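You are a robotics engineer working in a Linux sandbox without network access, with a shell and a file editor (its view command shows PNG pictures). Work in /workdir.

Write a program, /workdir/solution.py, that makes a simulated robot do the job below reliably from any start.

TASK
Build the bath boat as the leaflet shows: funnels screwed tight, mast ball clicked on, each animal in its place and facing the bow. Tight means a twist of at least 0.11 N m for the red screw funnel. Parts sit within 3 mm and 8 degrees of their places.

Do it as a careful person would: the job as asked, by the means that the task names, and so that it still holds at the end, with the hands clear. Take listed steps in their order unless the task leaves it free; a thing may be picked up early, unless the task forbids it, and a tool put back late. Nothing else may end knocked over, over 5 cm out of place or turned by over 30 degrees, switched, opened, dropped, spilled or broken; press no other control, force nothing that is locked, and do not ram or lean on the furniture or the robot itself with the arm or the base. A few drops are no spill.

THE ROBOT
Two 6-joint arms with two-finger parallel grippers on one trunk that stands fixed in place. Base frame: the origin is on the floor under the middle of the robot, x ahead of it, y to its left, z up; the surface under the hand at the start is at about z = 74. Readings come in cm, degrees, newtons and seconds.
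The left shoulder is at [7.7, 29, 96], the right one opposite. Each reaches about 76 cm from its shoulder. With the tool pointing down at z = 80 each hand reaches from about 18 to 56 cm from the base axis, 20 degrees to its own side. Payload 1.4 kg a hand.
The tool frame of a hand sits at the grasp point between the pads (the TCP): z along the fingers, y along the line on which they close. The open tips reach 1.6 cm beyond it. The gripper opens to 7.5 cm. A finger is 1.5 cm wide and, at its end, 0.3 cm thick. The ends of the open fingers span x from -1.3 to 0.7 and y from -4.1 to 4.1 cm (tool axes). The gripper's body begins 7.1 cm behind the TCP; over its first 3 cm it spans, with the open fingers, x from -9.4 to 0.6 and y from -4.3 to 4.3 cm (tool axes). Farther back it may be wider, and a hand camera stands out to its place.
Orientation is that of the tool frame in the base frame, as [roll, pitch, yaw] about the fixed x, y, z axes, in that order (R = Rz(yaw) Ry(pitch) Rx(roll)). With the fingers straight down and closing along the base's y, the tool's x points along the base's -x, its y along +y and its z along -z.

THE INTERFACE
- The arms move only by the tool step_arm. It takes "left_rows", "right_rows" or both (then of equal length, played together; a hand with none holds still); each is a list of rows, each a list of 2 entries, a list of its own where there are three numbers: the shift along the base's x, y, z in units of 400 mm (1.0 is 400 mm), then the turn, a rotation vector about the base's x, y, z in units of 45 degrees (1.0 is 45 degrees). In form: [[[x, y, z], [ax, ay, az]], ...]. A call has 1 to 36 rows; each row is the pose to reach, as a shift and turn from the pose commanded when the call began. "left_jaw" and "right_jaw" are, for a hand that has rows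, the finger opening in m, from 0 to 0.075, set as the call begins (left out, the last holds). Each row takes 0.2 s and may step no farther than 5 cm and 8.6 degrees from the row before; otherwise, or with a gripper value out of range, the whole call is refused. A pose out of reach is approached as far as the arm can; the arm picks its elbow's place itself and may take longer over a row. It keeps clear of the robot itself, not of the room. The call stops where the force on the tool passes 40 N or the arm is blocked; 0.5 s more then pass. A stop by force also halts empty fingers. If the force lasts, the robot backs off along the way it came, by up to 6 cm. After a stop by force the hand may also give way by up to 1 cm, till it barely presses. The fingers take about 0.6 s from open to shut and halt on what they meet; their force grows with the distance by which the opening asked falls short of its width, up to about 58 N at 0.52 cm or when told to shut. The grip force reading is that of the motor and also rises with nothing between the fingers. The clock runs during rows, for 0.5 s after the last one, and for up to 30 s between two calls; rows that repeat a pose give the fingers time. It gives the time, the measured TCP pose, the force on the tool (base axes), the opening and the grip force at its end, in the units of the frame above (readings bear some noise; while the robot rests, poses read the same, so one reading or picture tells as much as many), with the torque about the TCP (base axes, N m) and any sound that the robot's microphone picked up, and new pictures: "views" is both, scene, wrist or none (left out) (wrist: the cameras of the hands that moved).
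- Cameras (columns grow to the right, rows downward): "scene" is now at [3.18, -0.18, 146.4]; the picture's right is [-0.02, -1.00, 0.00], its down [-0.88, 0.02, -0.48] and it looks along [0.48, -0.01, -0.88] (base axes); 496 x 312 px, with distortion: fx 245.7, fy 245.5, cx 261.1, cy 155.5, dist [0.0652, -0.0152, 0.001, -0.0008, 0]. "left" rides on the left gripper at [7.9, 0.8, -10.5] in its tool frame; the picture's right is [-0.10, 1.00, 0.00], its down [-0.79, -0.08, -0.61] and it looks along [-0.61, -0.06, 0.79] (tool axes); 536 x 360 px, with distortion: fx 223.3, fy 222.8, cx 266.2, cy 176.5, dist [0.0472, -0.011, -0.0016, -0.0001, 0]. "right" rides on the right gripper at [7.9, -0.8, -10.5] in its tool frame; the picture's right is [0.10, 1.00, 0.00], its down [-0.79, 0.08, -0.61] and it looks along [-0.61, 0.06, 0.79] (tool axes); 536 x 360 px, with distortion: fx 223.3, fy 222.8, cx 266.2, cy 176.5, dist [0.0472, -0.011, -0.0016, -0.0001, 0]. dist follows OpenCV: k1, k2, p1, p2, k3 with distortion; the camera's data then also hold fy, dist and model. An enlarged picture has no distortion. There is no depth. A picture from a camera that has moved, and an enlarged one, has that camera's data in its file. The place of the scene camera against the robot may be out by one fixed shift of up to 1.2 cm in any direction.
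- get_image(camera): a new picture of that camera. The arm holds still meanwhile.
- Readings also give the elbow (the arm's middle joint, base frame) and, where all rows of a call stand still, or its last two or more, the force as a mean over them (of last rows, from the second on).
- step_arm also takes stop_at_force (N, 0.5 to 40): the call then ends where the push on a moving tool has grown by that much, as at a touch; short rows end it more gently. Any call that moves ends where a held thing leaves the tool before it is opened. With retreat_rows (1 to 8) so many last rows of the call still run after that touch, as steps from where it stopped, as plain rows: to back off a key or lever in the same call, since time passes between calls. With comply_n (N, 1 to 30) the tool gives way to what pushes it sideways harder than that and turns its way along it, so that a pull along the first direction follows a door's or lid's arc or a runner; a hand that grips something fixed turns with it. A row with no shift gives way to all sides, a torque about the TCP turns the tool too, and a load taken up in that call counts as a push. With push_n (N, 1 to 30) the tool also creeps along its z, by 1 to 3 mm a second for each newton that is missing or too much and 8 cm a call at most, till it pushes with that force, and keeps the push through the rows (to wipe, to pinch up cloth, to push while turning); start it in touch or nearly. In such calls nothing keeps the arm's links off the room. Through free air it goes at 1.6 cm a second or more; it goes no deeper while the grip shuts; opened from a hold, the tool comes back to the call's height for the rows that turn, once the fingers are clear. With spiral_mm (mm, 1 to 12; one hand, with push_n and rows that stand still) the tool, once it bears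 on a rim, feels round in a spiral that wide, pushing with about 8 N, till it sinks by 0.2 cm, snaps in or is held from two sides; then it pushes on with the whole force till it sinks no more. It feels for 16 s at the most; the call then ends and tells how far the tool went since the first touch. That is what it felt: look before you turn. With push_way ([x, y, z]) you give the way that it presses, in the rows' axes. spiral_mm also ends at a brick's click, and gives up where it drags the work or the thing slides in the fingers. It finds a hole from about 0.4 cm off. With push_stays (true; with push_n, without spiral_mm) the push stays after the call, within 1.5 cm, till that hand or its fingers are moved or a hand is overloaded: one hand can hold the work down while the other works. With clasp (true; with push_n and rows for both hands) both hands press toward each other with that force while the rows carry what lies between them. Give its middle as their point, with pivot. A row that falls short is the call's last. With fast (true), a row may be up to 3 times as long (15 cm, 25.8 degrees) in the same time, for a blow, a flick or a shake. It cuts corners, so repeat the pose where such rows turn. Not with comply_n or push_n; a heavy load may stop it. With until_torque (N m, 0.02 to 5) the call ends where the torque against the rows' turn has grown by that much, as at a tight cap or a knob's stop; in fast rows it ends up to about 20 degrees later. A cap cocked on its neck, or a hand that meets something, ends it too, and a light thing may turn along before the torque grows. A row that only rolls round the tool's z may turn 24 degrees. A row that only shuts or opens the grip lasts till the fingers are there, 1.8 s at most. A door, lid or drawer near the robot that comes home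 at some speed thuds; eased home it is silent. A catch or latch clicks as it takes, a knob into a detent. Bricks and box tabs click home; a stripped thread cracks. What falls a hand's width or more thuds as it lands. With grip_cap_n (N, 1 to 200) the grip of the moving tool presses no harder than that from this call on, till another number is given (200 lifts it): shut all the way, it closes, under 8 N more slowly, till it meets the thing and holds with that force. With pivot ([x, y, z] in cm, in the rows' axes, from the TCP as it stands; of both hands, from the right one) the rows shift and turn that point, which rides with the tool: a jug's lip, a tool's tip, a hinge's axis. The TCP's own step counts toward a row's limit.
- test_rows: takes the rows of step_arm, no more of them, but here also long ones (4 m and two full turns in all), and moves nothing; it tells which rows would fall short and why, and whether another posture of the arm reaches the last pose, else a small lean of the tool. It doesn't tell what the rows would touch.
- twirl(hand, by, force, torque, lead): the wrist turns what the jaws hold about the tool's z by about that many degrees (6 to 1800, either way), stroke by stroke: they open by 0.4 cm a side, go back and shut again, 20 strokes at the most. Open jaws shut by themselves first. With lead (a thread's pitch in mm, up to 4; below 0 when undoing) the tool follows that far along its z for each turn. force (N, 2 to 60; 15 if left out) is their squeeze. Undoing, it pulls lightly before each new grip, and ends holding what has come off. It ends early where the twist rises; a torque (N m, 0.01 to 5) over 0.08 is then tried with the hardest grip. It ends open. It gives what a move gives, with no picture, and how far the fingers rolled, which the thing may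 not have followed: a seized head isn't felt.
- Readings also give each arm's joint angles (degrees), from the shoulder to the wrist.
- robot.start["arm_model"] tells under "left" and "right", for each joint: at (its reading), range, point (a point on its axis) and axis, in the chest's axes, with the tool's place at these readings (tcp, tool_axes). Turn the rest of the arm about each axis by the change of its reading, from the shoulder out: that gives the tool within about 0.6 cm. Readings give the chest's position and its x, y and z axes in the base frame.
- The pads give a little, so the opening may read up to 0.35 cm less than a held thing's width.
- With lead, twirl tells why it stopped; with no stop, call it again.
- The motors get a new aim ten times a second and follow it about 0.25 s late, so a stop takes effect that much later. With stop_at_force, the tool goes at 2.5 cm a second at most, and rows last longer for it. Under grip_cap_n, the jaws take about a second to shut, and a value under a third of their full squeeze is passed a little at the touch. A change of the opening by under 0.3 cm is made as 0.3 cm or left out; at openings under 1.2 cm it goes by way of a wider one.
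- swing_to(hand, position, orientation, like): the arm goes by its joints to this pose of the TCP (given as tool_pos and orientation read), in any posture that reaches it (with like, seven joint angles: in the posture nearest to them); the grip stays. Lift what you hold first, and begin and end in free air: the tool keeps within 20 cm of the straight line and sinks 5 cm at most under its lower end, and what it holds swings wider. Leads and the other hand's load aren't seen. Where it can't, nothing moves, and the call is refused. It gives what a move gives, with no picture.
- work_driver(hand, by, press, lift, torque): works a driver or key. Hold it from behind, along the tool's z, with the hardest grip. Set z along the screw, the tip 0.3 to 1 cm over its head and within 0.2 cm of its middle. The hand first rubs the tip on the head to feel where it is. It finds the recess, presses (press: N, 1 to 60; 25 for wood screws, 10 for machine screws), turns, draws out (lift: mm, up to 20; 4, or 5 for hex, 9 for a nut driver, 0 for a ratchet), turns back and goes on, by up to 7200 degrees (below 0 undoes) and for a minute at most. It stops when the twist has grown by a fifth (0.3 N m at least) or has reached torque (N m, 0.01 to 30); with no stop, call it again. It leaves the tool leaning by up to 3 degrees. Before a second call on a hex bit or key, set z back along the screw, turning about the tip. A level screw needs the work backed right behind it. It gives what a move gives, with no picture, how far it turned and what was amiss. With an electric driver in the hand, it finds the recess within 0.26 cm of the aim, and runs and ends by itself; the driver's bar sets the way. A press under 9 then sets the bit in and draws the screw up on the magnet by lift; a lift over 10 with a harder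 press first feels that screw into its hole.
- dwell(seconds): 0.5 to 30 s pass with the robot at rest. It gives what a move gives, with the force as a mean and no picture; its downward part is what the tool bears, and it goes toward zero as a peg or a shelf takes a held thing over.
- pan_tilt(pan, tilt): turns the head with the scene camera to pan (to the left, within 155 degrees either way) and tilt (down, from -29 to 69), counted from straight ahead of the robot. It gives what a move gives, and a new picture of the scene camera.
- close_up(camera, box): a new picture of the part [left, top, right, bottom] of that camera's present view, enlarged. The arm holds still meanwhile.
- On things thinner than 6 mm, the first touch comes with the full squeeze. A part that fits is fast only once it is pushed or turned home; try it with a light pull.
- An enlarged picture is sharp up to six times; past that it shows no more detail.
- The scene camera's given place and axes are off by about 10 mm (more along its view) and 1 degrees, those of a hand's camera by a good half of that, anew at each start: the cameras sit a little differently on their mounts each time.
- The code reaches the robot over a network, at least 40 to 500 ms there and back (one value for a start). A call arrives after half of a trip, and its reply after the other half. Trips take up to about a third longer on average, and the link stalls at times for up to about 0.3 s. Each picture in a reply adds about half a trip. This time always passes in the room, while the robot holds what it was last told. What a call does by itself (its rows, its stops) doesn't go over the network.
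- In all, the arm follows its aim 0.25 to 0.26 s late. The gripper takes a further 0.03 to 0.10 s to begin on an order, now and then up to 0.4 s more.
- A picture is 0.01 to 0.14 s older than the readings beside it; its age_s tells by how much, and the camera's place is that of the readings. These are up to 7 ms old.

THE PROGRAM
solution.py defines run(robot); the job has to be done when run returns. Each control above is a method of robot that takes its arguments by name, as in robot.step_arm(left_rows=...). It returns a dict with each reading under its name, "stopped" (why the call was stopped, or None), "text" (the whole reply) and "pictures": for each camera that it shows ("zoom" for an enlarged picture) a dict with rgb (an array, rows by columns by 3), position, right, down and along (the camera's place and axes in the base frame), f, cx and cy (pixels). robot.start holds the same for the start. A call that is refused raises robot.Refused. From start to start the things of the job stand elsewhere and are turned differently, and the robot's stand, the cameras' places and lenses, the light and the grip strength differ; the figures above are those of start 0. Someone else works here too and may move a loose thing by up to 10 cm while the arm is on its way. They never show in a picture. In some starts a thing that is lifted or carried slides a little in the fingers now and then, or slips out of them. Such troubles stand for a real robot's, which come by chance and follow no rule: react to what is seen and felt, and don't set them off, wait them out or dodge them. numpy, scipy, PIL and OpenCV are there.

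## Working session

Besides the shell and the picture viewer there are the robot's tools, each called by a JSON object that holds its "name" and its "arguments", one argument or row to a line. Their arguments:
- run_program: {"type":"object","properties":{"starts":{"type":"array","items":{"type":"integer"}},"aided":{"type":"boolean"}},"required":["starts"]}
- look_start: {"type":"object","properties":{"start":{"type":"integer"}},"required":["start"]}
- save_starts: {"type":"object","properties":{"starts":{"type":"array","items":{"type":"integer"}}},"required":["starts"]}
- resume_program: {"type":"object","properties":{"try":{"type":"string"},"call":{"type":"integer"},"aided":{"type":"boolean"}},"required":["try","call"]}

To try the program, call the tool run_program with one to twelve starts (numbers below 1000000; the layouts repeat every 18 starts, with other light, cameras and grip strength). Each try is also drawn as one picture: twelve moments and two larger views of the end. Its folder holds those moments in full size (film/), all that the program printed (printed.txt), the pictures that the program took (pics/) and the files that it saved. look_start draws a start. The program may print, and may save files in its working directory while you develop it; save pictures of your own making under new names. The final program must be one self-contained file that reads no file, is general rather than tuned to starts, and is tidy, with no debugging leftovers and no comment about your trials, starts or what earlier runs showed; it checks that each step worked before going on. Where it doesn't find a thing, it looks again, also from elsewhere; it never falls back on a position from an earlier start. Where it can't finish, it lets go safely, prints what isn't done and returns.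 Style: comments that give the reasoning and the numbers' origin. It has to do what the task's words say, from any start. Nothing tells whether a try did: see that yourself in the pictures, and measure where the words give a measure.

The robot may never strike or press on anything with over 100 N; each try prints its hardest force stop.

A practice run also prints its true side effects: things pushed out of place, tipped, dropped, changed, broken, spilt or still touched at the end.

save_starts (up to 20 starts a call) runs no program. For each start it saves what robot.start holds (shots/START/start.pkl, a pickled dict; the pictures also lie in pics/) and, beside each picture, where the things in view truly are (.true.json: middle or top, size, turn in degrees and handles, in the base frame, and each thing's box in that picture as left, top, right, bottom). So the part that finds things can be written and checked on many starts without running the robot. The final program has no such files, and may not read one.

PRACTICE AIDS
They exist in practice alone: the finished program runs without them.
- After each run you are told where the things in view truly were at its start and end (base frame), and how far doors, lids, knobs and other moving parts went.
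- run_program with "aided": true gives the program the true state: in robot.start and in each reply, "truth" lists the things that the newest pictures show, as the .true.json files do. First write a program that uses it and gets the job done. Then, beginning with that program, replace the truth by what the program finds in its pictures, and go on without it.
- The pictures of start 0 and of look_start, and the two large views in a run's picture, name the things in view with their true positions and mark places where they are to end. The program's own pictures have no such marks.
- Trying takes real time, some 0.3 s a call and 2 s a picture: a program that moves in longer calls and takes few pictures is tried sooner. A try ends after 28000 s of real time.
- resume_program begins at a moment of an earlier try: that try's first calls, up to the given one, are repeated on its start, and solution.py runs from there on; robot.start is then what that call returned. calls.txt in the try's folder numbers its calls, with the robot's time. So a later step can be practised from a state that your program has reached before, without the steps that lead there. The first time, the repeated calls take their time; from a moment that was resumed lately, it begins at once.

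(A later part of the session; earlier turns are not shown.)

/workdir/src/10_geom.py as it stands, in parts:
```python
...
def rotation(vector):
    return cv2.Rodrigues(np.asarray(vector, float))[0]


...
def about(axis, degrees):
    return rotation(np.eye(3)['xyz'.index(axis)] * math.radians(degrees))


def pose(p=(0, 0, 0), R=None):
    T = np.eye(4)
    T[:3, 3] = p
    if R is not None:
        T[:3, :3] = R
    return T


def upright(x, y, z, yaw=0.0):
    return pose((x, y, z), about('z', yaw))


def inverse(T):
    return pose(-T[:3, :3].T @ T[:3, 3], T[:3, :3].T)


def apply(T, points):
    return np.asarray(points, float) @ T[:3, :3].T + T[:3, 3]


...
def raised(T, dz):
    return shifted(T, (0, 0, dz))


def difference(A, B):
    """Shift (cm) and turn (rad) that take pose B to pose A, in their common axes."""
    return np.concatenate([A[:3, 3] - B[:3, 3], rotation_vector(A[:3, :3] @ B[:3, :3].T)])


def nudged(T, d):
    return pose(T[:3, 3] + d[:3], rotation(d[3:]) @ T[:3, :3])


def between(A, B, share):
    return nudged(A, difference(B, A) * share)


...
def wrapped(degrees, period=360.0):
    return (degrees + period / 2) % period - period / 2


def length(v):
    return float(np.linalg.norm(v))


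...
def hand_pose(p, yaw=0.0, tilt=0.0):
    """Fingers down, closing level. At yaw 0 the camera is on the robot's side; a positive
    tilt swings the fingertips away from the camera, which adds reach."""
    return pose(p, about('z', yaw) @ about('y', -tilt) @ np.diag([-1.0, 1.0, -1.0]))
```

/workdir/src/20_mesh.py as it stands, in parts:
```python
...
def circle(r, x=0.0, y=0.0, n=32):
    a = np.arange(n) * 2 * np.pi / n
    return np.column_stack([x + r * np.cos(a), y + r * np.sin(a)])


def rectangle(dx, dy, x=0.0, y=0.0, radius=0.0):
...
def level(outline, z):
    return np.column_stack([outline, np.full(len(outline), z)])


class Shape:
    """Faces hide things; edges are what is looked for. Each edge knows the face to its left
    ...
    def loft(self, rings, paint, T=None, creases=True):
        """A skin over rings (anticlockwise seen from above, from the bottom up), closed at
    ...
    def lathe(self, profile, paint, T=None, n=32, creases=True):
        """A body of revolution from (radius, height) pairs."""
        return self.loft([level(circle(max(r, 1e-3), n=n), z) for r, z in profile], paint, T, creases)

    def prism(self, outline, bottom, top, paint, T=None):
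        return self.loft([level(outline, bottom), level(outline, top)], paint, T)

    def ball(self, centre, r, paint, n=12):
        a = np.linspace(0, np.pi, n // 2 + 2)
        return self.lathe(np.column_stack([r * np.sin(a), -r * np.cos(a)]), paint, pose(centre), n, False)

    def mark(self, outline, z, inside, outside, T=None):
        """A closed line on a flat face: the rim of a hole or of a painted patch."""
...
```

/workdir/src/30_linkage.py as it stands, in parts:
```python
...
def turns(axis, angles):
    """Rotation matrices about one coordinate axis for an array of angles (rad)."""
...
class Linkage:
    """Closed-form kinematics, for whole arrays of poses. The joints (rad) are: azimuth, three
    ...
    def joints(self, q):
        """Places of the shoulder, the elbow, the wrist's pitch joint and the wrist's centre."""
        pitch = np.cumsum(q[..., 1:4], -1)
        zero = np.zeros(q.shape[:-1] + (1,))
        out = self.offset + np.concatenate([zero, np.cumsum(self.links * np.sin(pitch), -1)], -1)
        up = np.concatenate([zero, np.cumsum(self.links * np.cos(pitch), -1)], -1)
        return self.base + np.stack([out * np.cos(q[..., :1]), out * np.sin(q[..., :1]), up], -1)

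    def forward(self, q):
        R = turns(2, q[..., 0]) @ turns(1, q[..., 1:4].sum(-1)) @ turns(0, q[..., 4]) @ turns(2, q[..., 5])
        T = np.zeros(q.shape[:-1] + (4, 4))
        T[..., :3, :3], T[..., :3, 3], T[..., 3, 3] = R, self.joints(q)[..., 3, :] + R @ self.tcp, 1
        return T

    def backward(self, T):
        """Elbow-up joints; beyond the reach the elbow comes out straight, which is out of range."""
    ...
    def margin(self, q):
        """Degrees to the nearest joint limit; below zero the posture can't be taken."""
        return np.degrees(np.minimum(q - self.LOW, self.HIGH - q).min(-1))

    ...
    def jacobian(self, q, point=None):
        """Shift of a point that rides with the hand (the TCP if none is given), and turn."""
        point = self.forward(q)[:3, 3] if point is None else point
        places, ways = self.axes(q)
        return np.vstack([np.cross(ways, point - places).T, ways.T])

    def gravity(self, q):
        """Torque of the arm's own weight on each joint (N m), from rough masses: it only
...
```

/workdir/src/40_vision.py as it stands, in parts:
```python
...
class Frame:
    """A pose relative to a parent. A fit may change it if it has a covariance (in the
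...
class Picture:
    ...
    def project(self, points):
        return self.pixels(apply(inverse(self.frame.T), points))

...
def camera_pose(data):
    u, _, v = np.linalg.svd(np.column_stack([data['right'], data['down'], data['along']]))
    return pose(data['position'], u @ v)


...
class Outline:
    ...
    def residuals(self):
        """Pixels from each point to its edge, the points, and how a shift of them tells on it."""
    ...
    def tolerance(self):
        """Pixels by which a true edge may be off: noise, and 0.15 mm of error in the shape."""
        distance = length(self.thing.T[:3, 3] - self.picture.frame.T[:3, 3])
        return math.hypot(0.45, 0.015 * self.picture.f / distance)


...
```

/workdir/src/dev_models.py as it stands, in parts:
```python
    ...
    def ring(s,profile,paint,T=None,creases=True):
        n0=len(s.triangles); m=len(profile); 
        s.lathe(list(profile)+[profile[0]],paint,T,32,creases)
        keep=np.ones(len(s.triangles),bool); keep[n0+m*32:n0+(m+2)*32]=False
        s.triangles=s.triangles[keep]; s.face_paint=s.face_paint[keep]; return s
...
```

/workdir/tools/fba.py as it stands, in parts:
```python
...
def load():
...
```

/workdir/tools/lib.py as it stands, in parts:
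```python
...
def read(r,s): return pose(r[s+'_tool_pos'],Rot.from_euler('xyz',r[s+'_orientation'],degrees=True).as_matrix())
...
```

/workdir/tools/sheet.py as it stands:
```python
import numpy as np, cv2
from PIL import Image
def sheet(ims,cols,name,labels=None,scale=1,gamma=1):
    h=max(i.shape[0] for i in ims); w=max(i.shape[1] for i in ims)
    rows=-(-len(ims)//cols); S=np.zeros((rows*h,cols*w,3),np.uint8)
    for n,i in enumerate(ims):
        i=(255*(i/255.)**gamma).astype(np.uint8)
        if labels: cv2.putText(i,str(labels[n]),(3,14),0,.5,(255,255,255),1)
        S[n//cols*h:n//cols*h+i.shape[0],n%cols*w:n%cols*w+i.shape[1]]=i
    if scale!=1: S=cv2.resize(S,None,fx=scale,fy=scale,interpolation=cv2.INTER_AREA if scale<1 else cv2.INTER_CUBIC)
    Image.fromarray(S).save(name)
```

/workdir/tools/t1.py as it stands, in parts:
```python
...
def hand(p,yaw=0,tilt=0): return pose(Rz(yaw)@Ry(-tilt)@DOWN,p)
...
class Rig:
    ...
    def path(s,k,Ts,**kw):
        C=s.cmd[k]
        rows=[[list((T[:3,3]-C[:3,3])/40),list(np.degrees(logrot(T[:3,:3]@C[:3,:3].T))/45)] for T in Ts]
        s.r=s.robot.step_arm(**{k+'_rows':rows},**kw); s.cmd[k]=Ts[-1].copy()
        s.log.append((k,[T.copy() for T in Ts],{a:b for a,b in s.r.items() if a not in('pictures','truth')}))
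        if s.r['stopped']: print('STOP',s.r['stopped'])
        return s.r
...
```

View /workdir/pics/a.png

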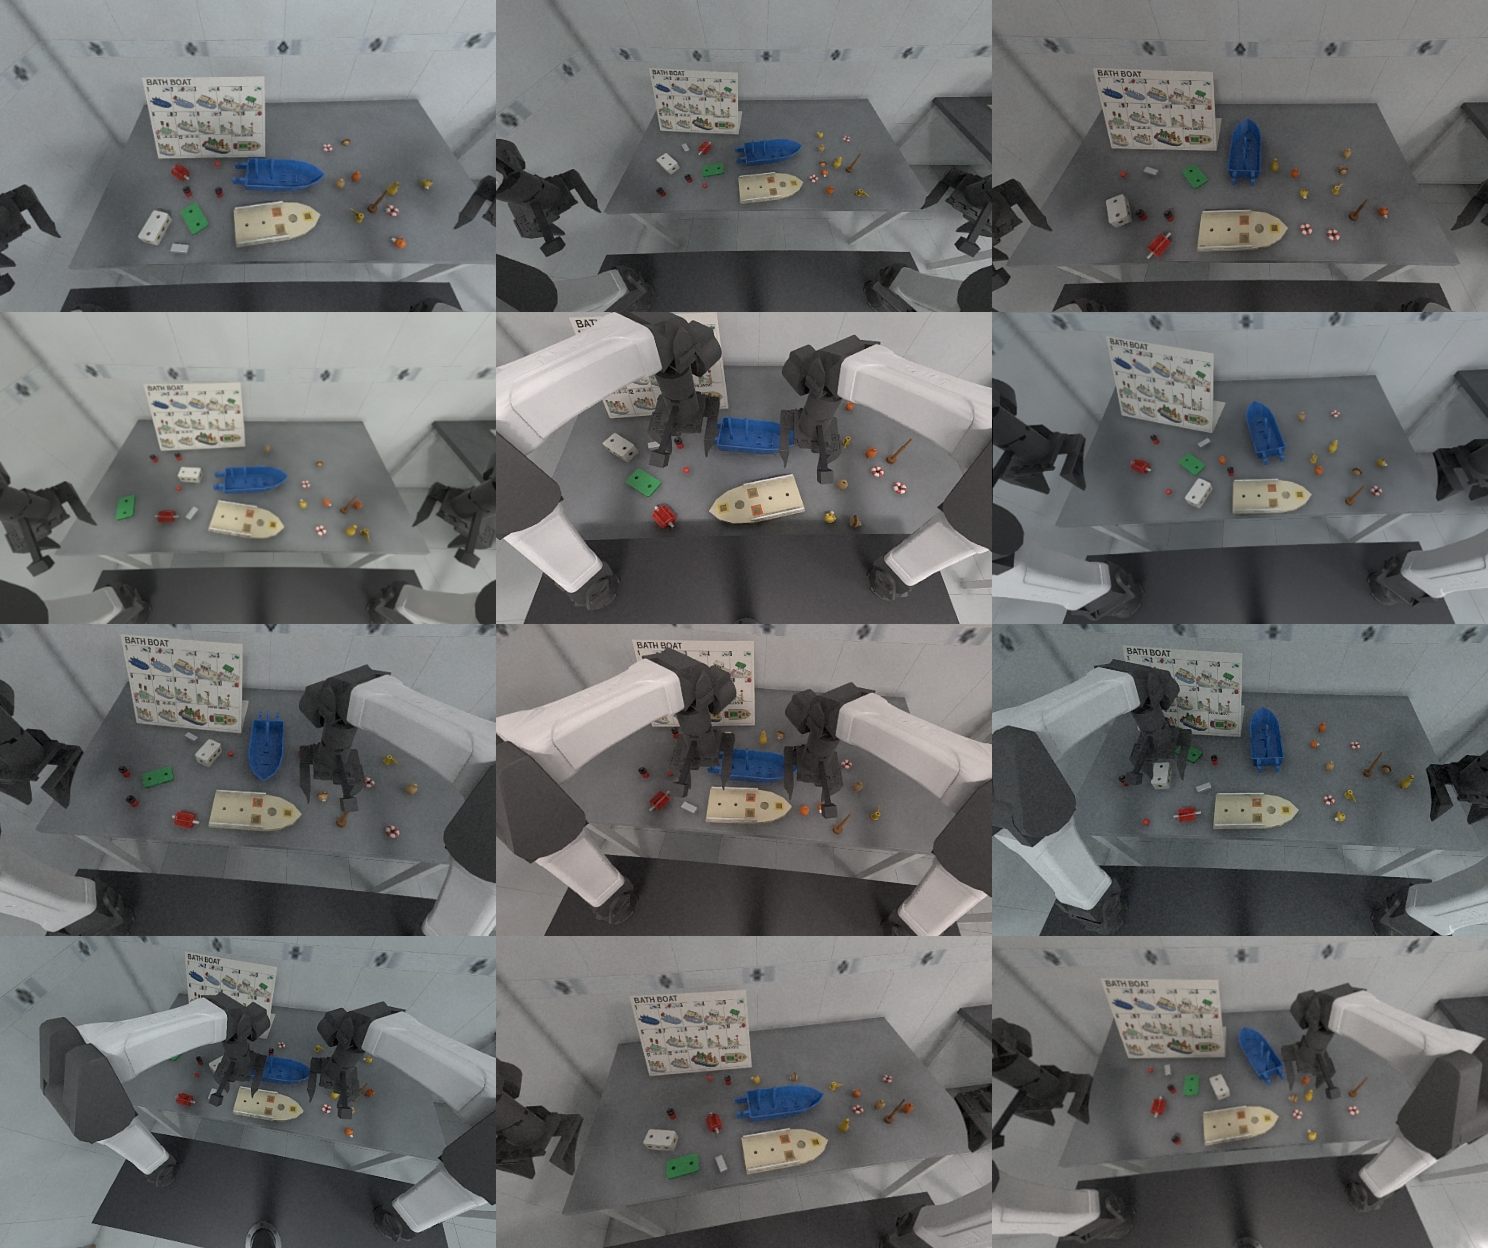

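```bash
cd /workdir; df -h . | tail -1; python - <<'E'
s=open('src/20_mesh.py').read()
s=s.replace('''    def prism(self''','''    def ring(self, profile, paint, T=None, creases=True):
        """A body of revolution with a hole: the profile is a closed loop."""
        first, n = len(self.triangles), 32
        self.lathe(list(profile) + [profile[0]], paint, T, n, creases)
        lids = first + len(profile) * n + np.arange(2 * n)
        self.triangles, self.face_paint = np.delete(self.triangles, lids, 0), np.delete(self.face_paint, lids)
        return self

    def prism(self''')
open('src/20_mesh.py','w').write(s)
E
cat > src/25_shapes.py <<'E'
# --------------------------------------------------------------------------
# The parts' shapes (cm), measured in close-up pictures. Each stands on z = 0;
# on the boat x points to the bow and y to port.
# --------------------------------------------------------------------------

POSTS = (-10.2, -4.8)                                   # x of the hull's two posts
SOCKETS = {'fox': (0.1, 2.8), 'lion': (0.1, -2.8), 'giraffe': (9.7, 0.0)}
FUR = {'fox': 'orange', 'lion': 'tan', 'giraffe': 'yellow'}   # also the colour of its socket
MAST_X = 4.8
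FORWARD = about('y', 90)      # takes a shape's axis to x
SIDEWAYS = about('x', 90)     # takes a shape's y to z


def boat_outline(port_side):
    half = np.array(port_side, float)
    return np.vstack([half * (1, -1), half[-2::-1]])


GUNWALE = boat_outline([(-14, 6), (2.93, 6), (7.49, 5.19), (11.28, 3.20), (14, 0)])


def hull_shape():
    keel = boat_outline([(-14, 5.04), (1.79, 5.04), (5.80, 4.07), (8.67, 2.33), (11.05, 0)])
    wall = boat_outline([(1, -1), (-0.1, -1), (-0.3, -1), (-0.7, -0.8), (-1.4, 0)]) * 0.45
    s = Shape().loft([level(keel, 0), level(GUNWALE, 4.5), level(GUNWALE + wall, 4.5), level(keel + wall, 0.40)],
                     'blue')
    s.sharp[3 * len(keel):4 * len(keel)] = False
    for x in POSTS:
        s.lathe([(0.49, 0.2), (0.49, 11.97), (0.29, 12.30)], 'blue', pose((x, 0, 0)), 24)
    for y in (2.7, -3.9):
        for side, end in ((-1, -18.5), (1, -14)):
            cheek = [(end, 2.78), (-16.8 + side * 0.45, 2.78), (-16.8 + side * 0.45, 4.08),
                     (-16.8 + side * 0.73, 4.5), (end, 4.5)]
            s.prism(np.array(cheek[::-side]), y, y + 1.2, 'blue', pose(R=SIDEWAYS))
        s.prism(rectangle(4.5, 1.13, -16.25, 2.215), y, y + 1.2, 'blue', pose(R=SIDEWAYS))
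    middle, long, wide, rib, stub, top = 1.57, 5.20, 2.40, 0.30, 1.38, 1.20   # the ballast's cradle
    for sx in (1, -1):
        s.prism(rectangle(rib, wide + 2 * rib, middle + sx * (long + rib) / 2), 0.4, top, 'blue')
        for sy in (1, -1):
            s.prism(rectangle(stub, rib, middle + sx * (long - stub) / 2, sy * (wide + rib) / 2), 0.4, top, 'blue')
    return s


def deck_shape():
    top = 1.46
    s = Shape().prism(GUNWALE, 0, top, 'cream').mark(circle(1.46, MAST_X), top, 'shade', 'cream')
    for side in (1, -1):
        s.prism(rectangle(15.95, 0.46, -5.50, side * 5.61), top, 2.8, 'white')
    for x in POSTS:
        s.mark(circle(0.57, x), top, 'shade', 'cream')
    frame, socket = 3.07, 1.90
    for animal, place in SOCKETS.items():
        s.mark(rectangle(frame, frame, *place), top, FUR[animal], 'cream')
        s.mark(rectangle(socket, socket, *place), top, 'shade', FUR[animal])
    return s


def cabin_shape():
    long, wide = 8.77, 5.17
    s = Shape().prism(rectangle(long, wide, radius=0.54), 0, 4, 'white')
    for x in (-2.7, 2.7):
        s.mark(circle(0.57, x), 4, 'shade', 'white')
    for yaw in (0, 90, 180, 270):
        T = upright(0, 0, 2.33, yaw) @ pose(R=FORWARD)
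        wall = (wide if yaw % 180 else long) / 2
        for y in np.array([-1, 0, 1] if yaw % 180 else [0]) * 2.60:
            s.mark(circle(0.86, 0, y, 24), wall + 0.04, 'yellow', 'white', T)
            s.mark(circle(0.58, 0, y, 24), wall + 0.08, 'navy', 'yellow', T)
    return s


def roof_shape():
    s = Shape().prism(rectangle(9.6, 5.8, radius=0.83), 0, 1, 'green')
    for x in (-2.7, 2.7):
        s.mark(circle(0.57, x), 1, 'green', 'green')
    return s


def ballast_shape():
    return Shape().prism(rectangle(5, 2.2, radius=0.12), 0, 1.6, 'steel')


def wheel_shape():
    """It rests on two of its six paddles, with the axle along y."""
    T = pose((0, 0, 2.11), SIDEWAYS)
    axle, reach, rim, inner = 0.39, 2.38, 2.01, 1.59
    s = Shape().lathe([(axle - 0.1, -4.3), (axle, -4.2), (axle, 4.2), (axle - 0.1, 4.3)], 'white', T, 20)
    s.prism(circle(0.91, n=12), -2.5, 2.5, 'red', T)
    for k in range(6):
        s.prism(rectangle(reach - 0.4, 0.24, reach / 2 + 0.2), -2.5, 2.5, 'red', T @ upright(0, 0, 0, 60 * k))
    for z in (-2.5, 2.3):
        s.ring([(inner, z), (rim, z), (rim, z + 0.2), (inner, z + 0.2)], 'red', T)
    return s


def funnel_shape():
    foot, cap, band = 1.15, 1.20, 2.58
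    return Shape().lathe([(foot, 0), (foot, band), (cap, band + 0.001), (cap, 3.6), (0.9, 3.6)],
                         ['red', 'black', 'black', 'black'])


def ball_shape():
    radius, middle = 1.00, 0.85
    a = np.linspace(math.acos(middle / radius), np.pi, 14)
    return Shape().lathe(np.column_stack([radius * np.sin(a), middle - radius * np.cos(a)]), 'red', creases=False)


def mast_shape():
    foot, step, shaft, shoulder, top = 1.40, 1.47, 0.49, 8.40, 0.32
    return Shape().lathe([(foot, 0), (foot, step), (shaft, step), (shaft, shoulder), (top, shoulder),
                          (top, 12.40), (0.12, 12.7)], 'brown')


def buoy_shape():
    a = np.arange(16) * np.pi / 8
    return Shape().ring(list(np.column_stack([1.13 + 0.58 * np.sin(a), 0.6 - 0.6 * np.cos(a)])), 'stripes',
                        creases=False)


def pennant_shape():
    flange, step, tube, bore = 0.95, 0.53, 0.72, 0.36
    s = Shape().lathe([(flange, 0), (flange, step), (tube, step), (tube, 3), (bore, 3), (bore, 1)], 'yellow')
    return s.prism(np.array([(-3.64, 2.02), (-0.6, 0.80), (-0.6, 3.00)]), -0.1, 0.1, 'yellow', pose(R=SIDEWAYS))


def body_shape(animal):
    profile = [(1.17, 0.90), (1.40, 1.28), (1.40, 2.81), (1.11, 3.32), (0.90, 3.70)]
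    if animal == 'giraffe':
        profile.append((0.75, profile[-1][1] + 2.2))
    plinth, peg, tip, neck = 1.78, 0.80, 0.60, profile[-1][1]
    s = Shape().prism(rectangle(plinth, plinth), 0, profile[0][1], FUR[animal])
    s.lathe(profile, FUR[animal], creases=False)
    return s.loft([level(rectangle(peg, peg), neck), level(rectangle(peg, peg), neck + 0.70),
                   level(rectangle(tip, tip), neck + 0.95)], FUR[animal])


def head_shape(animal):
    fur = FUR[animal]
    s = Shape().lathe([(0.96, 0), (1.27, 0.33), (1.37, 0.60), (1.40, 1.19), (1.29, 1.85), (0.97, 2.28),
                       (0.60, 2.55), (0, 2.70)], fur, creases=False)
    tip, snout, nose = {'fox': (0.25, 2.25, 2.41), 'giraffe': (0.50, 2.20, 2.18), 'lion': (0.50, 1.68, 1.68)}[animal]
    s.lathe([(0.68, 1.15), (tip, snout)], 'white', pose((0, 0, 0.98), FORWARD), 20, False)
    s.ball((nose, 0, 1.07), 0.20, 'black')
    for side in (1, -1):
        s.ball((1.13, side * 0.58, 1.82), 0.15, 'black')
        if animal == 'fox':
            s.loft([level(circle(0.43, 0, side * 0.75, 12), 2.14), level(circle(0.05, 0, side * 0.75, 12), 3.36)],
                   fur, creases=False)
        if animal == 'giraffe':
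            s.ball((0, side * 1.12, 2.12), 0.39, fur).ball((0, side * 0.42, 3.25), 0.24, 'brown')
            s.prism(circle(0.13, 0, side * 0.42, 10), 2.5, 3.2, fur)
        if animal == 'lion':
            s.ball((0.40, side * 0.70, 2.31), 0.34, fur)
    if animal == 'lion':
        mane = circle(1, n=24) * np.tile([1.72, 1.57], 12)[:, None]
        s.prism(mane, -0.3, 0.3, 'brown', pose((-0.34, 0, 1.75), FORWARD))
    return s


# A finger in the tool's axes, from its root to its tip: z, x of its back and of its front
# (camera) edge, y of its inner and of its outer face.
FINGER = np.array([(-6.45, -7.0, 0.65, 0.41, 2.30), (-3.95, -5.45, 0.62, 0.25, 1.86),
                   (-2.45, -4.05, 0.60, 0.15, 1.25), (-1.25, -2.95, 0.58, 0.08, 0.77),
                   (0.37, -1.55, 0.57, 0.00, 0.49), (1.45, -0.31, 0.54, 0.01, 0.31),
                   (1.60, -0.27, 0.50, 0.06, 0.16)])


def finger_shape(side):
    rings = [level((np.array([(front, inner), (front, outer), (back, min(outer, inner + 0.15)), (back, inner)])
                    * (1, side))[::side], z) for z, back, front, inner, outer in FINGER]
    s = Shape().loft(rings, ['any'] + ['black'] * (len(rings) - 2))
    s.sharp[:] = False
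    return s


def hand_shape():
    """The gripper's body, wrist and camera stalk, only as something that hides other things."""
    s = Shape().prism(rectangle(10.6, 10, -4.1), -11, -6.6, 'any').prism(circle(3.6, -4.4, n=10), -27, -11, 'any')
    return s.prism(circle(0.8, n=6), 0, 6.5, 'any', pose((-1.5, 0, -13.2), about('y', 78)))
E
cat > src/35_parts.py <<'E'
# --------------------------------------------------------------------------
# What the planner knows of each kind of part
# --------------------------------------------------------------------------

TILTS = (-30, -22, -12, 0, 10, 20, 30, 38, 45, 51, 56)
ROUND = 15   # a round part is tried in steps of this many degrees


def grips(at, width, yaws, depths, cost=0.0, tilts=TILTS):
    """Rows of (hand pose in the part's axes, width, cost). The point at lies between the pads,
    depth (cm) from the fingertips; deeper and more upright grips hold better. At yaw 0 the
    fingers close along the part's y."""
    return [(hand_pose(at, yaw, tilt) @ pose((0.1, 0, depth - 1.6)), width,
             cost + (tilt / 30) ** 2 + 0.6 * (max(depths) - depth))
            for yaw in yaws for tilt in tilts for depth in depths]


def cylinder(radius, bottom, top, x=0.0, y=0.0):
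    return x, y, bottom, top, radius, radius, radius


class Kind:
    """blocks: upright boxes (x, y, bottom, top, half length, half width, corner radius) that
    enclose the part. symmetry: the smallest turn about z that leaves it as it is."""

    def __init__(self, shape, blocks, symmetry, holds):
        self.shape, self.blocks, self.symmetry = shape, np.array(blocks, np.float32), symmetry
        self.grips = np.array([hold[0] for hold in holds])
        self.widths = np.array([hold[1] for hold in holds])
        self.costs = np.array([hold[2] for hold in holds])
        self.turns = np.array([upright(0, 0, 0, yaw) for yaw in range(0, 360, symmetry)])
        low, high = shape.vertices.min(0), shape.vertices.max(0)
        self.middle, self.height = (low + high) / 2, high[2]
        self.radius = np.linalg.norm(shape.vertices - self.middle, axis=1).max()
        cells = np.round(shape.vertices / (0.35 + self.radius / 20)).astype(int)
        self.points = shape.vertices[np.unique(cells, axis=0, return_index=True)[1]]


def all_kinds():
    around = range(0, 360, 15)
    kinds = {
        'hull': Kind(hull_shape(),
                     [(-3, 0, 0, 0.4, 11, 5, 0), (-13.8, 0, 0, 4.5, 0.25, 6, 0), (10.3, 0, 0, 4.5, 3.5, 3.9, 3.2)]
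                     + [cylinder(0.5, 0, 12.3, x) for x in POSTS]
                     + [block for y in (1, -1) for block in
                        [(-5.5, 5.5 * y, 0, 4.5, 8.5, 0.55, 0), (5.2, 5 * y, 0, 4.5, 2.4, 0.8, 0),
                         (-16.25, 3.3 * y, 1.6, 4.5, 2.25, 0.6, 0)]], 360,
                     grips((POSTS[1], 0, 9), 1.0, around, (1.8,))
                     + grips((POSTS[0], 0, 9), 1.0, (75, 90, 105, 255, 270, 285), (1.8,), 3)
                     + grips((12.3, 0, 3.9), 3.2, (0, 180), (0.6,), 8)),
        'deck': Kind(deck_shape(),
                     [(-5.5, 0, 0, 1.46, 8.5, 6, 0), (4, 0, 0, 1.46, 8, 5.7, 4.5), (11, 0, 0, 1.46, 3, 2.6, 2.4)]
                     + [(-5.5, 5.6 * y, 1.46, 2.8, 8, 0.23, 0) for y in (1, -1)], 360,
                     [hold for y in (1, -1) for hold in grips((-1.3, 5.6 * y, 2.3), 0.45, (0, 180), (0.6,))]),
        'wheel': Kind(wheel_shape(),
                      [(0, 0, 0, 4.2, 1.3, 2.5, 0), (0, 0, 1.9, 2.3, 2.4, 2.5, 0), (0, 0, 1.7, 2.5, 0.4, 4.3, 0)], 180,
                      grips((0, 0, 4.1), 2.6, (90, 270), (0.9,))),
        'ballast': Kind(ballast_shape(), [(0, 0, 0, 1.6, 2.5, 1.1, 0)], 180,
                        grips((0, 0, 1.1), 2.2, (0, 180), (0.6,)) + grips((0, 0, 1.3), 5, (90, 270), (0.4,), 1)),
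        'cabin': Kind(cabin_shape(), [(0, 0, 0, 4, 4.4, 2.6, 0.5)], 180,
                      grips((0, 0, 2.6), 5.2, (0, 180), (0.8, 1.4))),
        'roof': Kind(roof_shape(), [(0, 0, 0, 1, 4.8, 2.9, 0.8)], 180, grips((0, 0, 0.6), 5.8, (0, 180), (0.3, 0.45))),
        'funnel': Kind(funnel_shape(), [cylinder(1.2, 0, 3.6)], ROUND, grips((0, 0, 2.2), 2.4, (0,), (0.8, 1.4))),
        'mast': Kind(mast_shape(), [cylinder(1.4, 0, 1.5), cylinder(0.5, 0, 8.4), cylinder(0.33, 0, 12.7)], ROUND,
                     grips((0, 0, 7.4), 1.0, (0,), (1.2,))),
        'buoy': Kind(buoy_shape(), [cylinder(1.7, 0, 1.2)], ROUND, grips((0, 0, 0.6), 3.4, (0,), (0.3, 0.45))),
        'pennant': Kind(pennant_shape(), [cylinder(0.95, 0, 0.55), cylinder(0.73, 0, 3), (-2.1, 0, 1.2, 3, 1.55, 0.1, 0)],
                        360, grips((0, 0, 2.1), 1.45, [y for y in around if abs(wrapped(y, 180)) <= 30], (0.7, 1.3))),
        'ball': Kind(ball_shape(), [cylinder(1.0, 0, 1.85)], ROUND, grips((0, 0, 0.85), 2.0, (0,), (0.45, 0.65)))}
    for animal in SOCKETS:
        neck = 5.9 if animal == 'giraffe' else 3.7
        kinds[animal + ' body'] = Kind(
            body_shape(animal), [cylinder(1.4, 0, 3.2), cylinder(0.9, 0, neck), cylinder(0.5, 0, neck + 1)], 90,
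            grips((0, 0, 2.3), 2.8, around, (0.5, 0.8)))
        # The fingers keep off the muzzle; the lion is held by the rim of its mane.
        swing, width = (0, 3.4) if animal == 'lion' else (45, 2.8)
        kinds[animal + ' head'] = Kind(
            head_shape(animal), [cylinder(1.4, 0, 2.6), (1.6, 0, 0.3, 1.7, 0.8, 0.55, 0), (-0.2, 0, 2, 3.5, 0.5, 1.1, 0)],
            360, grips((0, 0, 1.3), width, [y for y in around if abs(wrapped(y, 180)) <= swing], (0.6, 0.9)))
    return kinds
E
```

```text
/dev/vda        252G  2.0G   80G   3% /
```

```bash
cd /workdir; python - <<'E'
s=open('src/35_parts.py').read()
s=s.replace("grips((0, 0, 4.1), 2.6, (90, 270), (0.9,))","grips((0, 0, 4.1), 2.6, (90,), (0.9,))")
s=s.replace("grips((0, 0, 1.1), 2.2, (0, 180), (0.6,)) + grips((0, 0, 1.3), 5, (90, 270), (0.4,), 1)","grips((0, 0, 1.1), 2.2, (0,), (0.6,)) + grips((0, 0, 1.3), 5, (90,), (0.4,), 1)")
s=s.replace("5.2, (0, 180), (0.8, 1.4)","5.2, (0,), (0.8, 1.4)").replace("5.8, (0, 180), (0.3, 0.45)","5.8, (0,), (0.3, 0.45)")
s=s.replace("2.8, around, (0.5, 0.8)","2.8, range(0, 90, 15), (0.5, 0.8)")
open('src/35_parts.py','w').write(s)
E
cat > tools/lib.py <<'E'
import sys,pickle,json,time,glob,os
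os.environ.setdefault('OPENBLAS_NUM_THREADS','1')
sys.path.insert(0,'/workdir/tools')
from sheet import sheet
for f in sorted(glob.glob('/workdir/src/[0-9][0-9]_*.py')): exec(compile(open(f).read(),f,'exec'))
np.set_printoptions(precision=2,suppress=True,linewidth=170)
def read(r,s):
    a,b,c=r[s+'_orientation']; return pose(r[s+'_tool_pos'],about('z',c)@about('y',b)@about('x',a))
def truth(n):
    th={}
    for c in ['scene','left','right']:
        for t in json.load(open(f'/workdir/shots/{n}/pics/000_{c}.true.json'))['things']: th[(t['name'],tuple(t['centre']))]=t
    return list(th.values())
NAMES={'blue boat hull':'hull','steel ballast bar':'ballast','red paddle wheel':'wheel','cream boat deck':'deck','white boat cabin':'cabin','green cabin roof':'roof','brown boat mast':'mast','striped lifebuoy':'buoy','yellow pennant':'pennant','red screw funnel':'funnel','red mast ball':'ball'}
OFFS={'hull':-2.25,'pennant':-1.4,'fox head':.5,'giraffe head':.4,'lion head':.15}
def true_pose(t):
    n=NAMES.get(t['name'],t['name']); return n,upright(t['centre'][0],t['centre'][1],74,t['yaw'])@pose((-OFFS.get(n,0),0,0))
def draw(pic,outlines,zoom=1,gamma=.7):
    im=(255*(np.clip(pic.rgb,0,255)/255)**gamma).astype(np.uint8)
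    if zoom!=1: im=cv2.resize(im,None,fx=zoom,fy=zoom,interpolation=cv2.INTER_CUBIC)
    for o in outlines:
        if o.picture is not pic: continue
        px=pic.project(apply(o.thing.T,o.points)); r=o.residuals()[0]; ok=(abs(r)<2.5*o.tolerance())&(o.weight>.2)
        for (u,v),k in zip((px+.5)*zoom,ok):
            u,v=int(u),int(v); im[max(v-(zoom>1),0):v+1,max(u-(zoom>1),0):u+1]=(0,255,0) if k else (255,0,255)
    return im
E
cat > tools/t8.py <<'E'
from lib import *
K=all_kinds(); print({k:(len(v.grips)*len(v.turns),len(v.points),len(v.shape.triangles)) for k,v in K.items()})
st=pickle.load(open('shots/0/start.pkl','rb'))
for n in(0,5):
  D=pickle.load(open(f'runs/007_start{n}/data.pkl','rb'))
  for k in D:
    L=Linkage(st['arm_model'][k],np.array([0,0,96.])); log,G=D[k]; X=[];Y=[]
    for i in range(1,len(log)):
        if log[i][0]=='edge' and log[i-1][0]=='edge':
            f=lambda l:(l[1][-1]-l[3], L.jacobian(l[3]).T@np.r_[np.array(l[4])/100,l[5]])
            a,b=f(log[i]),f(log[i-1]); X.append(a[0]-b[0]); Y.append(a[1]-b[1])
    X,Y=np.array(X),np.array(Y); kp=-(X*Y).sum(0)/(X*X).sum(0); print(n,k,kp,np.degrees((X+Y/kp).std(0)))
log,shots,st=pickle.load(open('runs/009_start2/data.pkl','rb'))
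s=[s for s in shots if s['tag']=='cal'][0]; print({k:v for k,v in s.items() if k not in('rgb','r')}); print([ (s['rgb'].shape,s['f'],s['cx'],s['cy']) for s in shots[1:3]])
E
python tools/t8.py; head -12 runs/009_start2/calls.txt | cut -c1-200; ls runs/009_start2 runs/009_start2/pics | head -20; du -sh runs
```

```text
{'hull': (352, 108, 568), 'deck': (44, 71, 68), 'wheel': (22, 122, 816), 'ballast': (44, 10, 96), 'cabin': (44, 128, 96), 'roof': (44, 56, 96), 'funnel': (528, 82, 320), 'mast': (264, 48, 448), 'buoy': (528, 181, 1024), 'pennant': (220, 56, 396), 'ball': (528, 98, 896), 'fox body': (528, 96, 360), 'fox head': (308, 118, 1264), 'lion body': (528, 96, 360), 'lion head': (44, 173, 1648), 'giraffe body': (528, 108, 424), 'giraffe head': (308, 145, 2016)}
0 left [ 38.39 -33.32 190.85 122.46  -5.93   6.28] [0.71 0.82 0.31 0.38 1.57 2.9 ]
0 right [ 39.8  -49.48 191.91 108.6  -10.71   2.37] [0.41 0.42 0.23 0.24 0.71 6.13]
5 left [ 32.88 -35.48 180.46  97.91  -3.22   6.19] [0.8  1.28 0.58 0.56 3.83 2.77]
5 right [ 55.59 -42.01 156.13 131.72 -11.87   8.1 ] [0.46 0.7  0.4  0.55 0.91 1.84]
{'position': array([27.69, 15.08, 97.34]), 'right': array([ 0.34,  0.94, -0.06]), 'down': array([ 0.32, -0.05,  0.95]), 'along': array([ 0.89, -0.34, -0.31]), 'f': 223.3, 'cx': 266.2, 'cy': 176.5, 'fy': 222.8, 'dist': array([ 0.05, -0.01, -0.  , -0.  ,  0.  ]), 'model': 'radial', 'age_s': 0.081, 'cam': 'left', 'tag': 'cal'}
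[((312, 496, 3), 714.5, 757.0, 286.0), ((312, 496, 3), 716.7, 759.4, 16.7)]
1 6.0 s step_arm
2 10.4 s step_arm
3 11.6 s pan_tilt
4 11.7 s get_image
5 11.9 s close_up
6 12.0 s close_up
7 12.2 s close_up
8 12.3 s close_up
9 12.5 s close_up
10 12.6 s close_up
11 12.8 s close_up
12 12.9 s close_up
runs/009_start2:
calls.txt
data.pkl
film
film.png
log.txt
pics
printed.txt
solution.py

runs/009_start2/pics:
000_left.json
000_left.png
000_right.json
000_right.png
000_scene.json
000_scene.png
004_scene.json
004_scene.png
005_scene.json
555M	runs
```

```bash
cd /workdir; rm -rf runs/00{1,3,4,7,8}_*; cat runs/009_start2/pics/020_left.json 2>/dev/null || ls runs/009_start2/pics | sed -n 30,36p; cat > src/45_arm.py <<'E'
# --------------------------------------------------------------------------
# One arm: where its hand truly is, and how to move it against its friction
# --------------------------------------------------------------------------

class Trouble(Exception):
    """A move didn't go as planned; the step it belongs to looks again and starts over."""


class Arm:
    # A sliding joint trails its command by this much (measured in slow back-and-forth moves).
    BAND = np.radians([0.3, 0.58, 0.4, 0.48, 0.53, 0.45])
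    # The joints' stiffness in N m per rad, from how far they give under a push.
    STIFFNESS = np.array([80.0, 80, 80, 10, 10, 10])
    USUAL_GRAVITY = np.array([0, 8, 5.5, 0.2, 0, 0])

    def __init__(self, robot, side):
        start = robot.start
        self.robot, self.side, self.sign = robot, side, 1 if side == 'left' else -1
        self.linkage = Linkage(start['arm_model'][side], np.array(start['chest position']))
        self.errors = np.zeros(8)     # six joint offsets, and the sag of shoulder and elbow per N m
        self.drift = np.zeros(6)      # what the last look added to the hand's pose, good nearby
        self.drift_at = np.zeros(3)
        self.bias = np.zeros(6)       # added to commands: shift in base axes, turn in tool axes
        self.hand = Frame(np.eye(4), shape=hand_shape())
        self.fingers = [Frame(np.eye(4), self.hand, shape=finger_shape(s)) for s in (1, -1)]
        self.forearm = Frame(np.eye(4), shape=Shape().prism(circle(4.5, n=8), -3, 28, 'any'))
        self.held = None
        self.take_readings(start)
        self.aim, self.target = self.linkage.forward(self.q), self.q.copy()
        self.nominal_mount = inverse(self.aim) @ camera_pose(start['pictures'][side])
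        self.camera = Frame(self.nominal_mount, self.hand)

    # ---- the hand's true pose ----

    def error_terms(self, q):
        """How each of the calibrated errors tells on the six joints."""
        load = self.linkage.gravity(q) - self.USUAL_GRAVITY
        return np.column_stack([np.eye(6), np.diag(load)[:, 1:3]])

    def modelled(self, q):
        return self.linkage.forward(q + self.error_terms(q) @ self.errors)

    def posture(self, T):
        """Joint readings at which the hand truly is at T."""
        near = length(T[:3, 3] - self.drift_at) < 14
        q = self.linkage.backward(nudged(T, -self.drift) if near else T)
        return q - self.error_terms(q) @ self.errors

    def postures(self, poses):
        """The same for many poses, without the small terms."""
        return self.linkage.backward(poses) - self.errors[:6]

    def take_readings(self, reply):
        roll, pitch, yaw = reply[self.side + '_orientation']
        self.q = self.linkage.backward(
            pose(reply[self.side + '_tool_pos'], about('z', yaw) @ about('y', pitch) @ about('x', roll)))
        self.opening = reply[self.side + '_grip_width']
        self.update_frames()

    def update_frames(self):
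        T = self.modelled(self.q)
        if length(T[:3, 3] - self.drift_at) > 14:
            self.drift = np.zeros(6)
        self.hand.local = nudged(T, self.drift)
        for finger, side in zip(self.fingers, (1, -1)):
            finger.local = pose((0, side * self.opening / 2, 0))
        _, elbow, wrist, _ = self.linkage.joints(self.q)
        self.forearm.local = pose(elbow, turns(2, self.q[0]) @ turns(1, self.q[1] + self.q[2]))

    def keep_drift(self):
        """Remember where a fit has put the hand."""
        self.drift = difference(self.hand.local, self.modelled(self.q))
        self.drift_at = self.hand.local[:3, 3].copy()

    # ---- motion ----

    def send(self, commands, **options):
        """Play joint commands, one a row."""
        poses = [self.aim]
        for T in self.linkage.forward(np.array(commands)):
            T = pose(T[:3, 3] + self.bias[:3], T[:3, :3] @ rotation(self.bias[3:]))
            last, d = poses[-1], difference(T, poses[-1])
            n = int(max(length(d[:3]) / 4.8, math.degrees(length(d[3:])) / 8.3)) + 1   # a row's limits
            poses += [between(last, T, (k + 1) / n) for k in range(n)]
        poses = poses[1:]
        while poses:
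            moves = [difference(T, self.aim) for T in poses[:36]]
            moves = list(itertools.takewhile(lambda d: length(d[3:]) < 2.8, moves))
            rows = [[list(d[:3] / 40), list(np.degrees(d[3:]) / 45)] for d in moves]
            reply = self.robot.step_arm(**{self.side + '_rows': rows}, **options)
            self.aim, poses = poses[len(rows) - 1], poses[len(rows):]
            self.take_readings(reply)
            if reply['stopped'] or any('out of reach' in key for key in reply):
                self.resume_from_readings()
                raise Trouble(f"the {self.side} arm stopped short ({reply['stopped'] or 'out of reach'})")
        self.command = np.array(commands[-1])
        return reply

    def resume_from_readings(self):
        """After a stop the robot's own aim is about where the arm stands."""
        self.aim, self.bias = self.linkage.forward(self.q), np.zeros(6)
        self.target, self.command = self.q.copy(), self.q.copy()

    def follow(self, postures, **options):
        """Go through postures, each joint led by its friction band while it has to move."""
        postures = np.array(postures)
        steps = np.diff(np.vstack([self.target, postures]), axis=0)
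        moving = np.abs(steps).sum(0) > math.radians(0.2)
        reply = self.send(postures + np.sign(steps) * moving * self.BAND, **options)
        self.target = postures[-1]
        return reply

    def travel(self, corners, pace=3.0, **options):
        """Go by the joints through these postures, easing in and out, at pace cm a row at most."""
        corners = np.array([self.target] + list(corners))
        places = self.linkage.forward(corners)[:, :3, 3]
        spans = np.maximum(np.linalg.norm(np.diff(places, axis=0), axis=1) / pace,
                           np.degrees(np.abs(np.diff(corners, axis=0))).max(1) / (2 * pace)) + 1e-6
        marks = np.concatenate([[0], np.cumsum(spans)])
        t = np.arange(1, int(marks[-1]) + 5)
        speed = np.minimum(1, np.minimum(t, t[::-1]) / 4)
        at = np.cumsum(speed) / speed.sum() * marks[-1]
        self.follow(np.column_stack([np.interp(at, marks, column) for column in corners.T]), **options)

    def slide(self, T, pace=0.6, **options):
        """A straight line to the true pose T, at pace cm a row."""
        A, B = self.linkage.forward(self.target), self.linkage.forward(self.posture(T))
        d = difference(B, A)
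        n = int(max(length(d[:3]), math.degrees(length(d[3:])) / 4) / pace) + 2
        self.follow([self.linkage.backward(between(A, B, (k + 1) / n)) for k in range(n)], **options)

    def stroke(self, T, rise=1.2, free=True, tip=None):
        """Arrive exactly. From rest the joints break loose by half a degree at a time, but a
        short brisk stroke in which every joint slides ends within about 0.4 mm each time. So
        the hand backs up by rise and comes down again, while azimuth and wrist move against
        each other so that the tip keeps to its line. In free air the miss is learnt."""
        q = self.posture(T)
        back = self.posture(raised(T, rise)) - q
        if self.linkage.margin(q + back) < -4 or np.abs(back).max() > 0.2:
            back = np.radians([0, -1, 0.7, 0.7, 0, 0])   # near full stretch: lift from the shoulder
        back[1:4] += np.sign(back[1:4]) * np.maximum(0, np.radians([0.3, 0.4, 0.6]) - np.abs(back[1:4]))
        sideways = turns(2, q[0])[:, 1] @ self.linkage.jacobian(q, tip)[:3]
        back[0], back[5] = math.radians(0.45), math.radians(1)
        back[4] = np.clip(-(sideways[0] * back[0] + sideways[5] * back[5]) / sideways[4], -0.03, 0.03)
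        lead = np.sign(back) * self.BAND
        top = q + back
        self.send([(self.target + top) / 2 + lead, top + lead, top + lead]
                  + [q + back * share - lead for share in (2 / 3, 1 / 3, 0)])
        self.target = q
        miss = difference(self.linkage.forward(q), self.linkage.forward(self.q))
        if free:
            gain = np.where(np.abs(miss) > [0.15] * 3 + [0.01] * 3, 0.9, 0.5)
            miss = np.clip(miss * gain, -1.5, 1.5)
            self.bias += np.concatenate([miss[:3], miss[3:] @ self.hand.T[:3, :3]])
        return length(miss[:3])

    def set_jaws(self, opening, rows=4, **options):
        """Open or shut (cm) without moving; the joints' commands go to the middle of their bands."""
        options[self.side + '_jaw'] = float(np.clip(opening, 0, 7.5)) / 100
        return self.send([self.target] * rows, **options)
E
```

```text
015_scene.png
016_scene.json
016_scene.png
017_scene.json
017_scene.png
022_left.json
022_left.png
```

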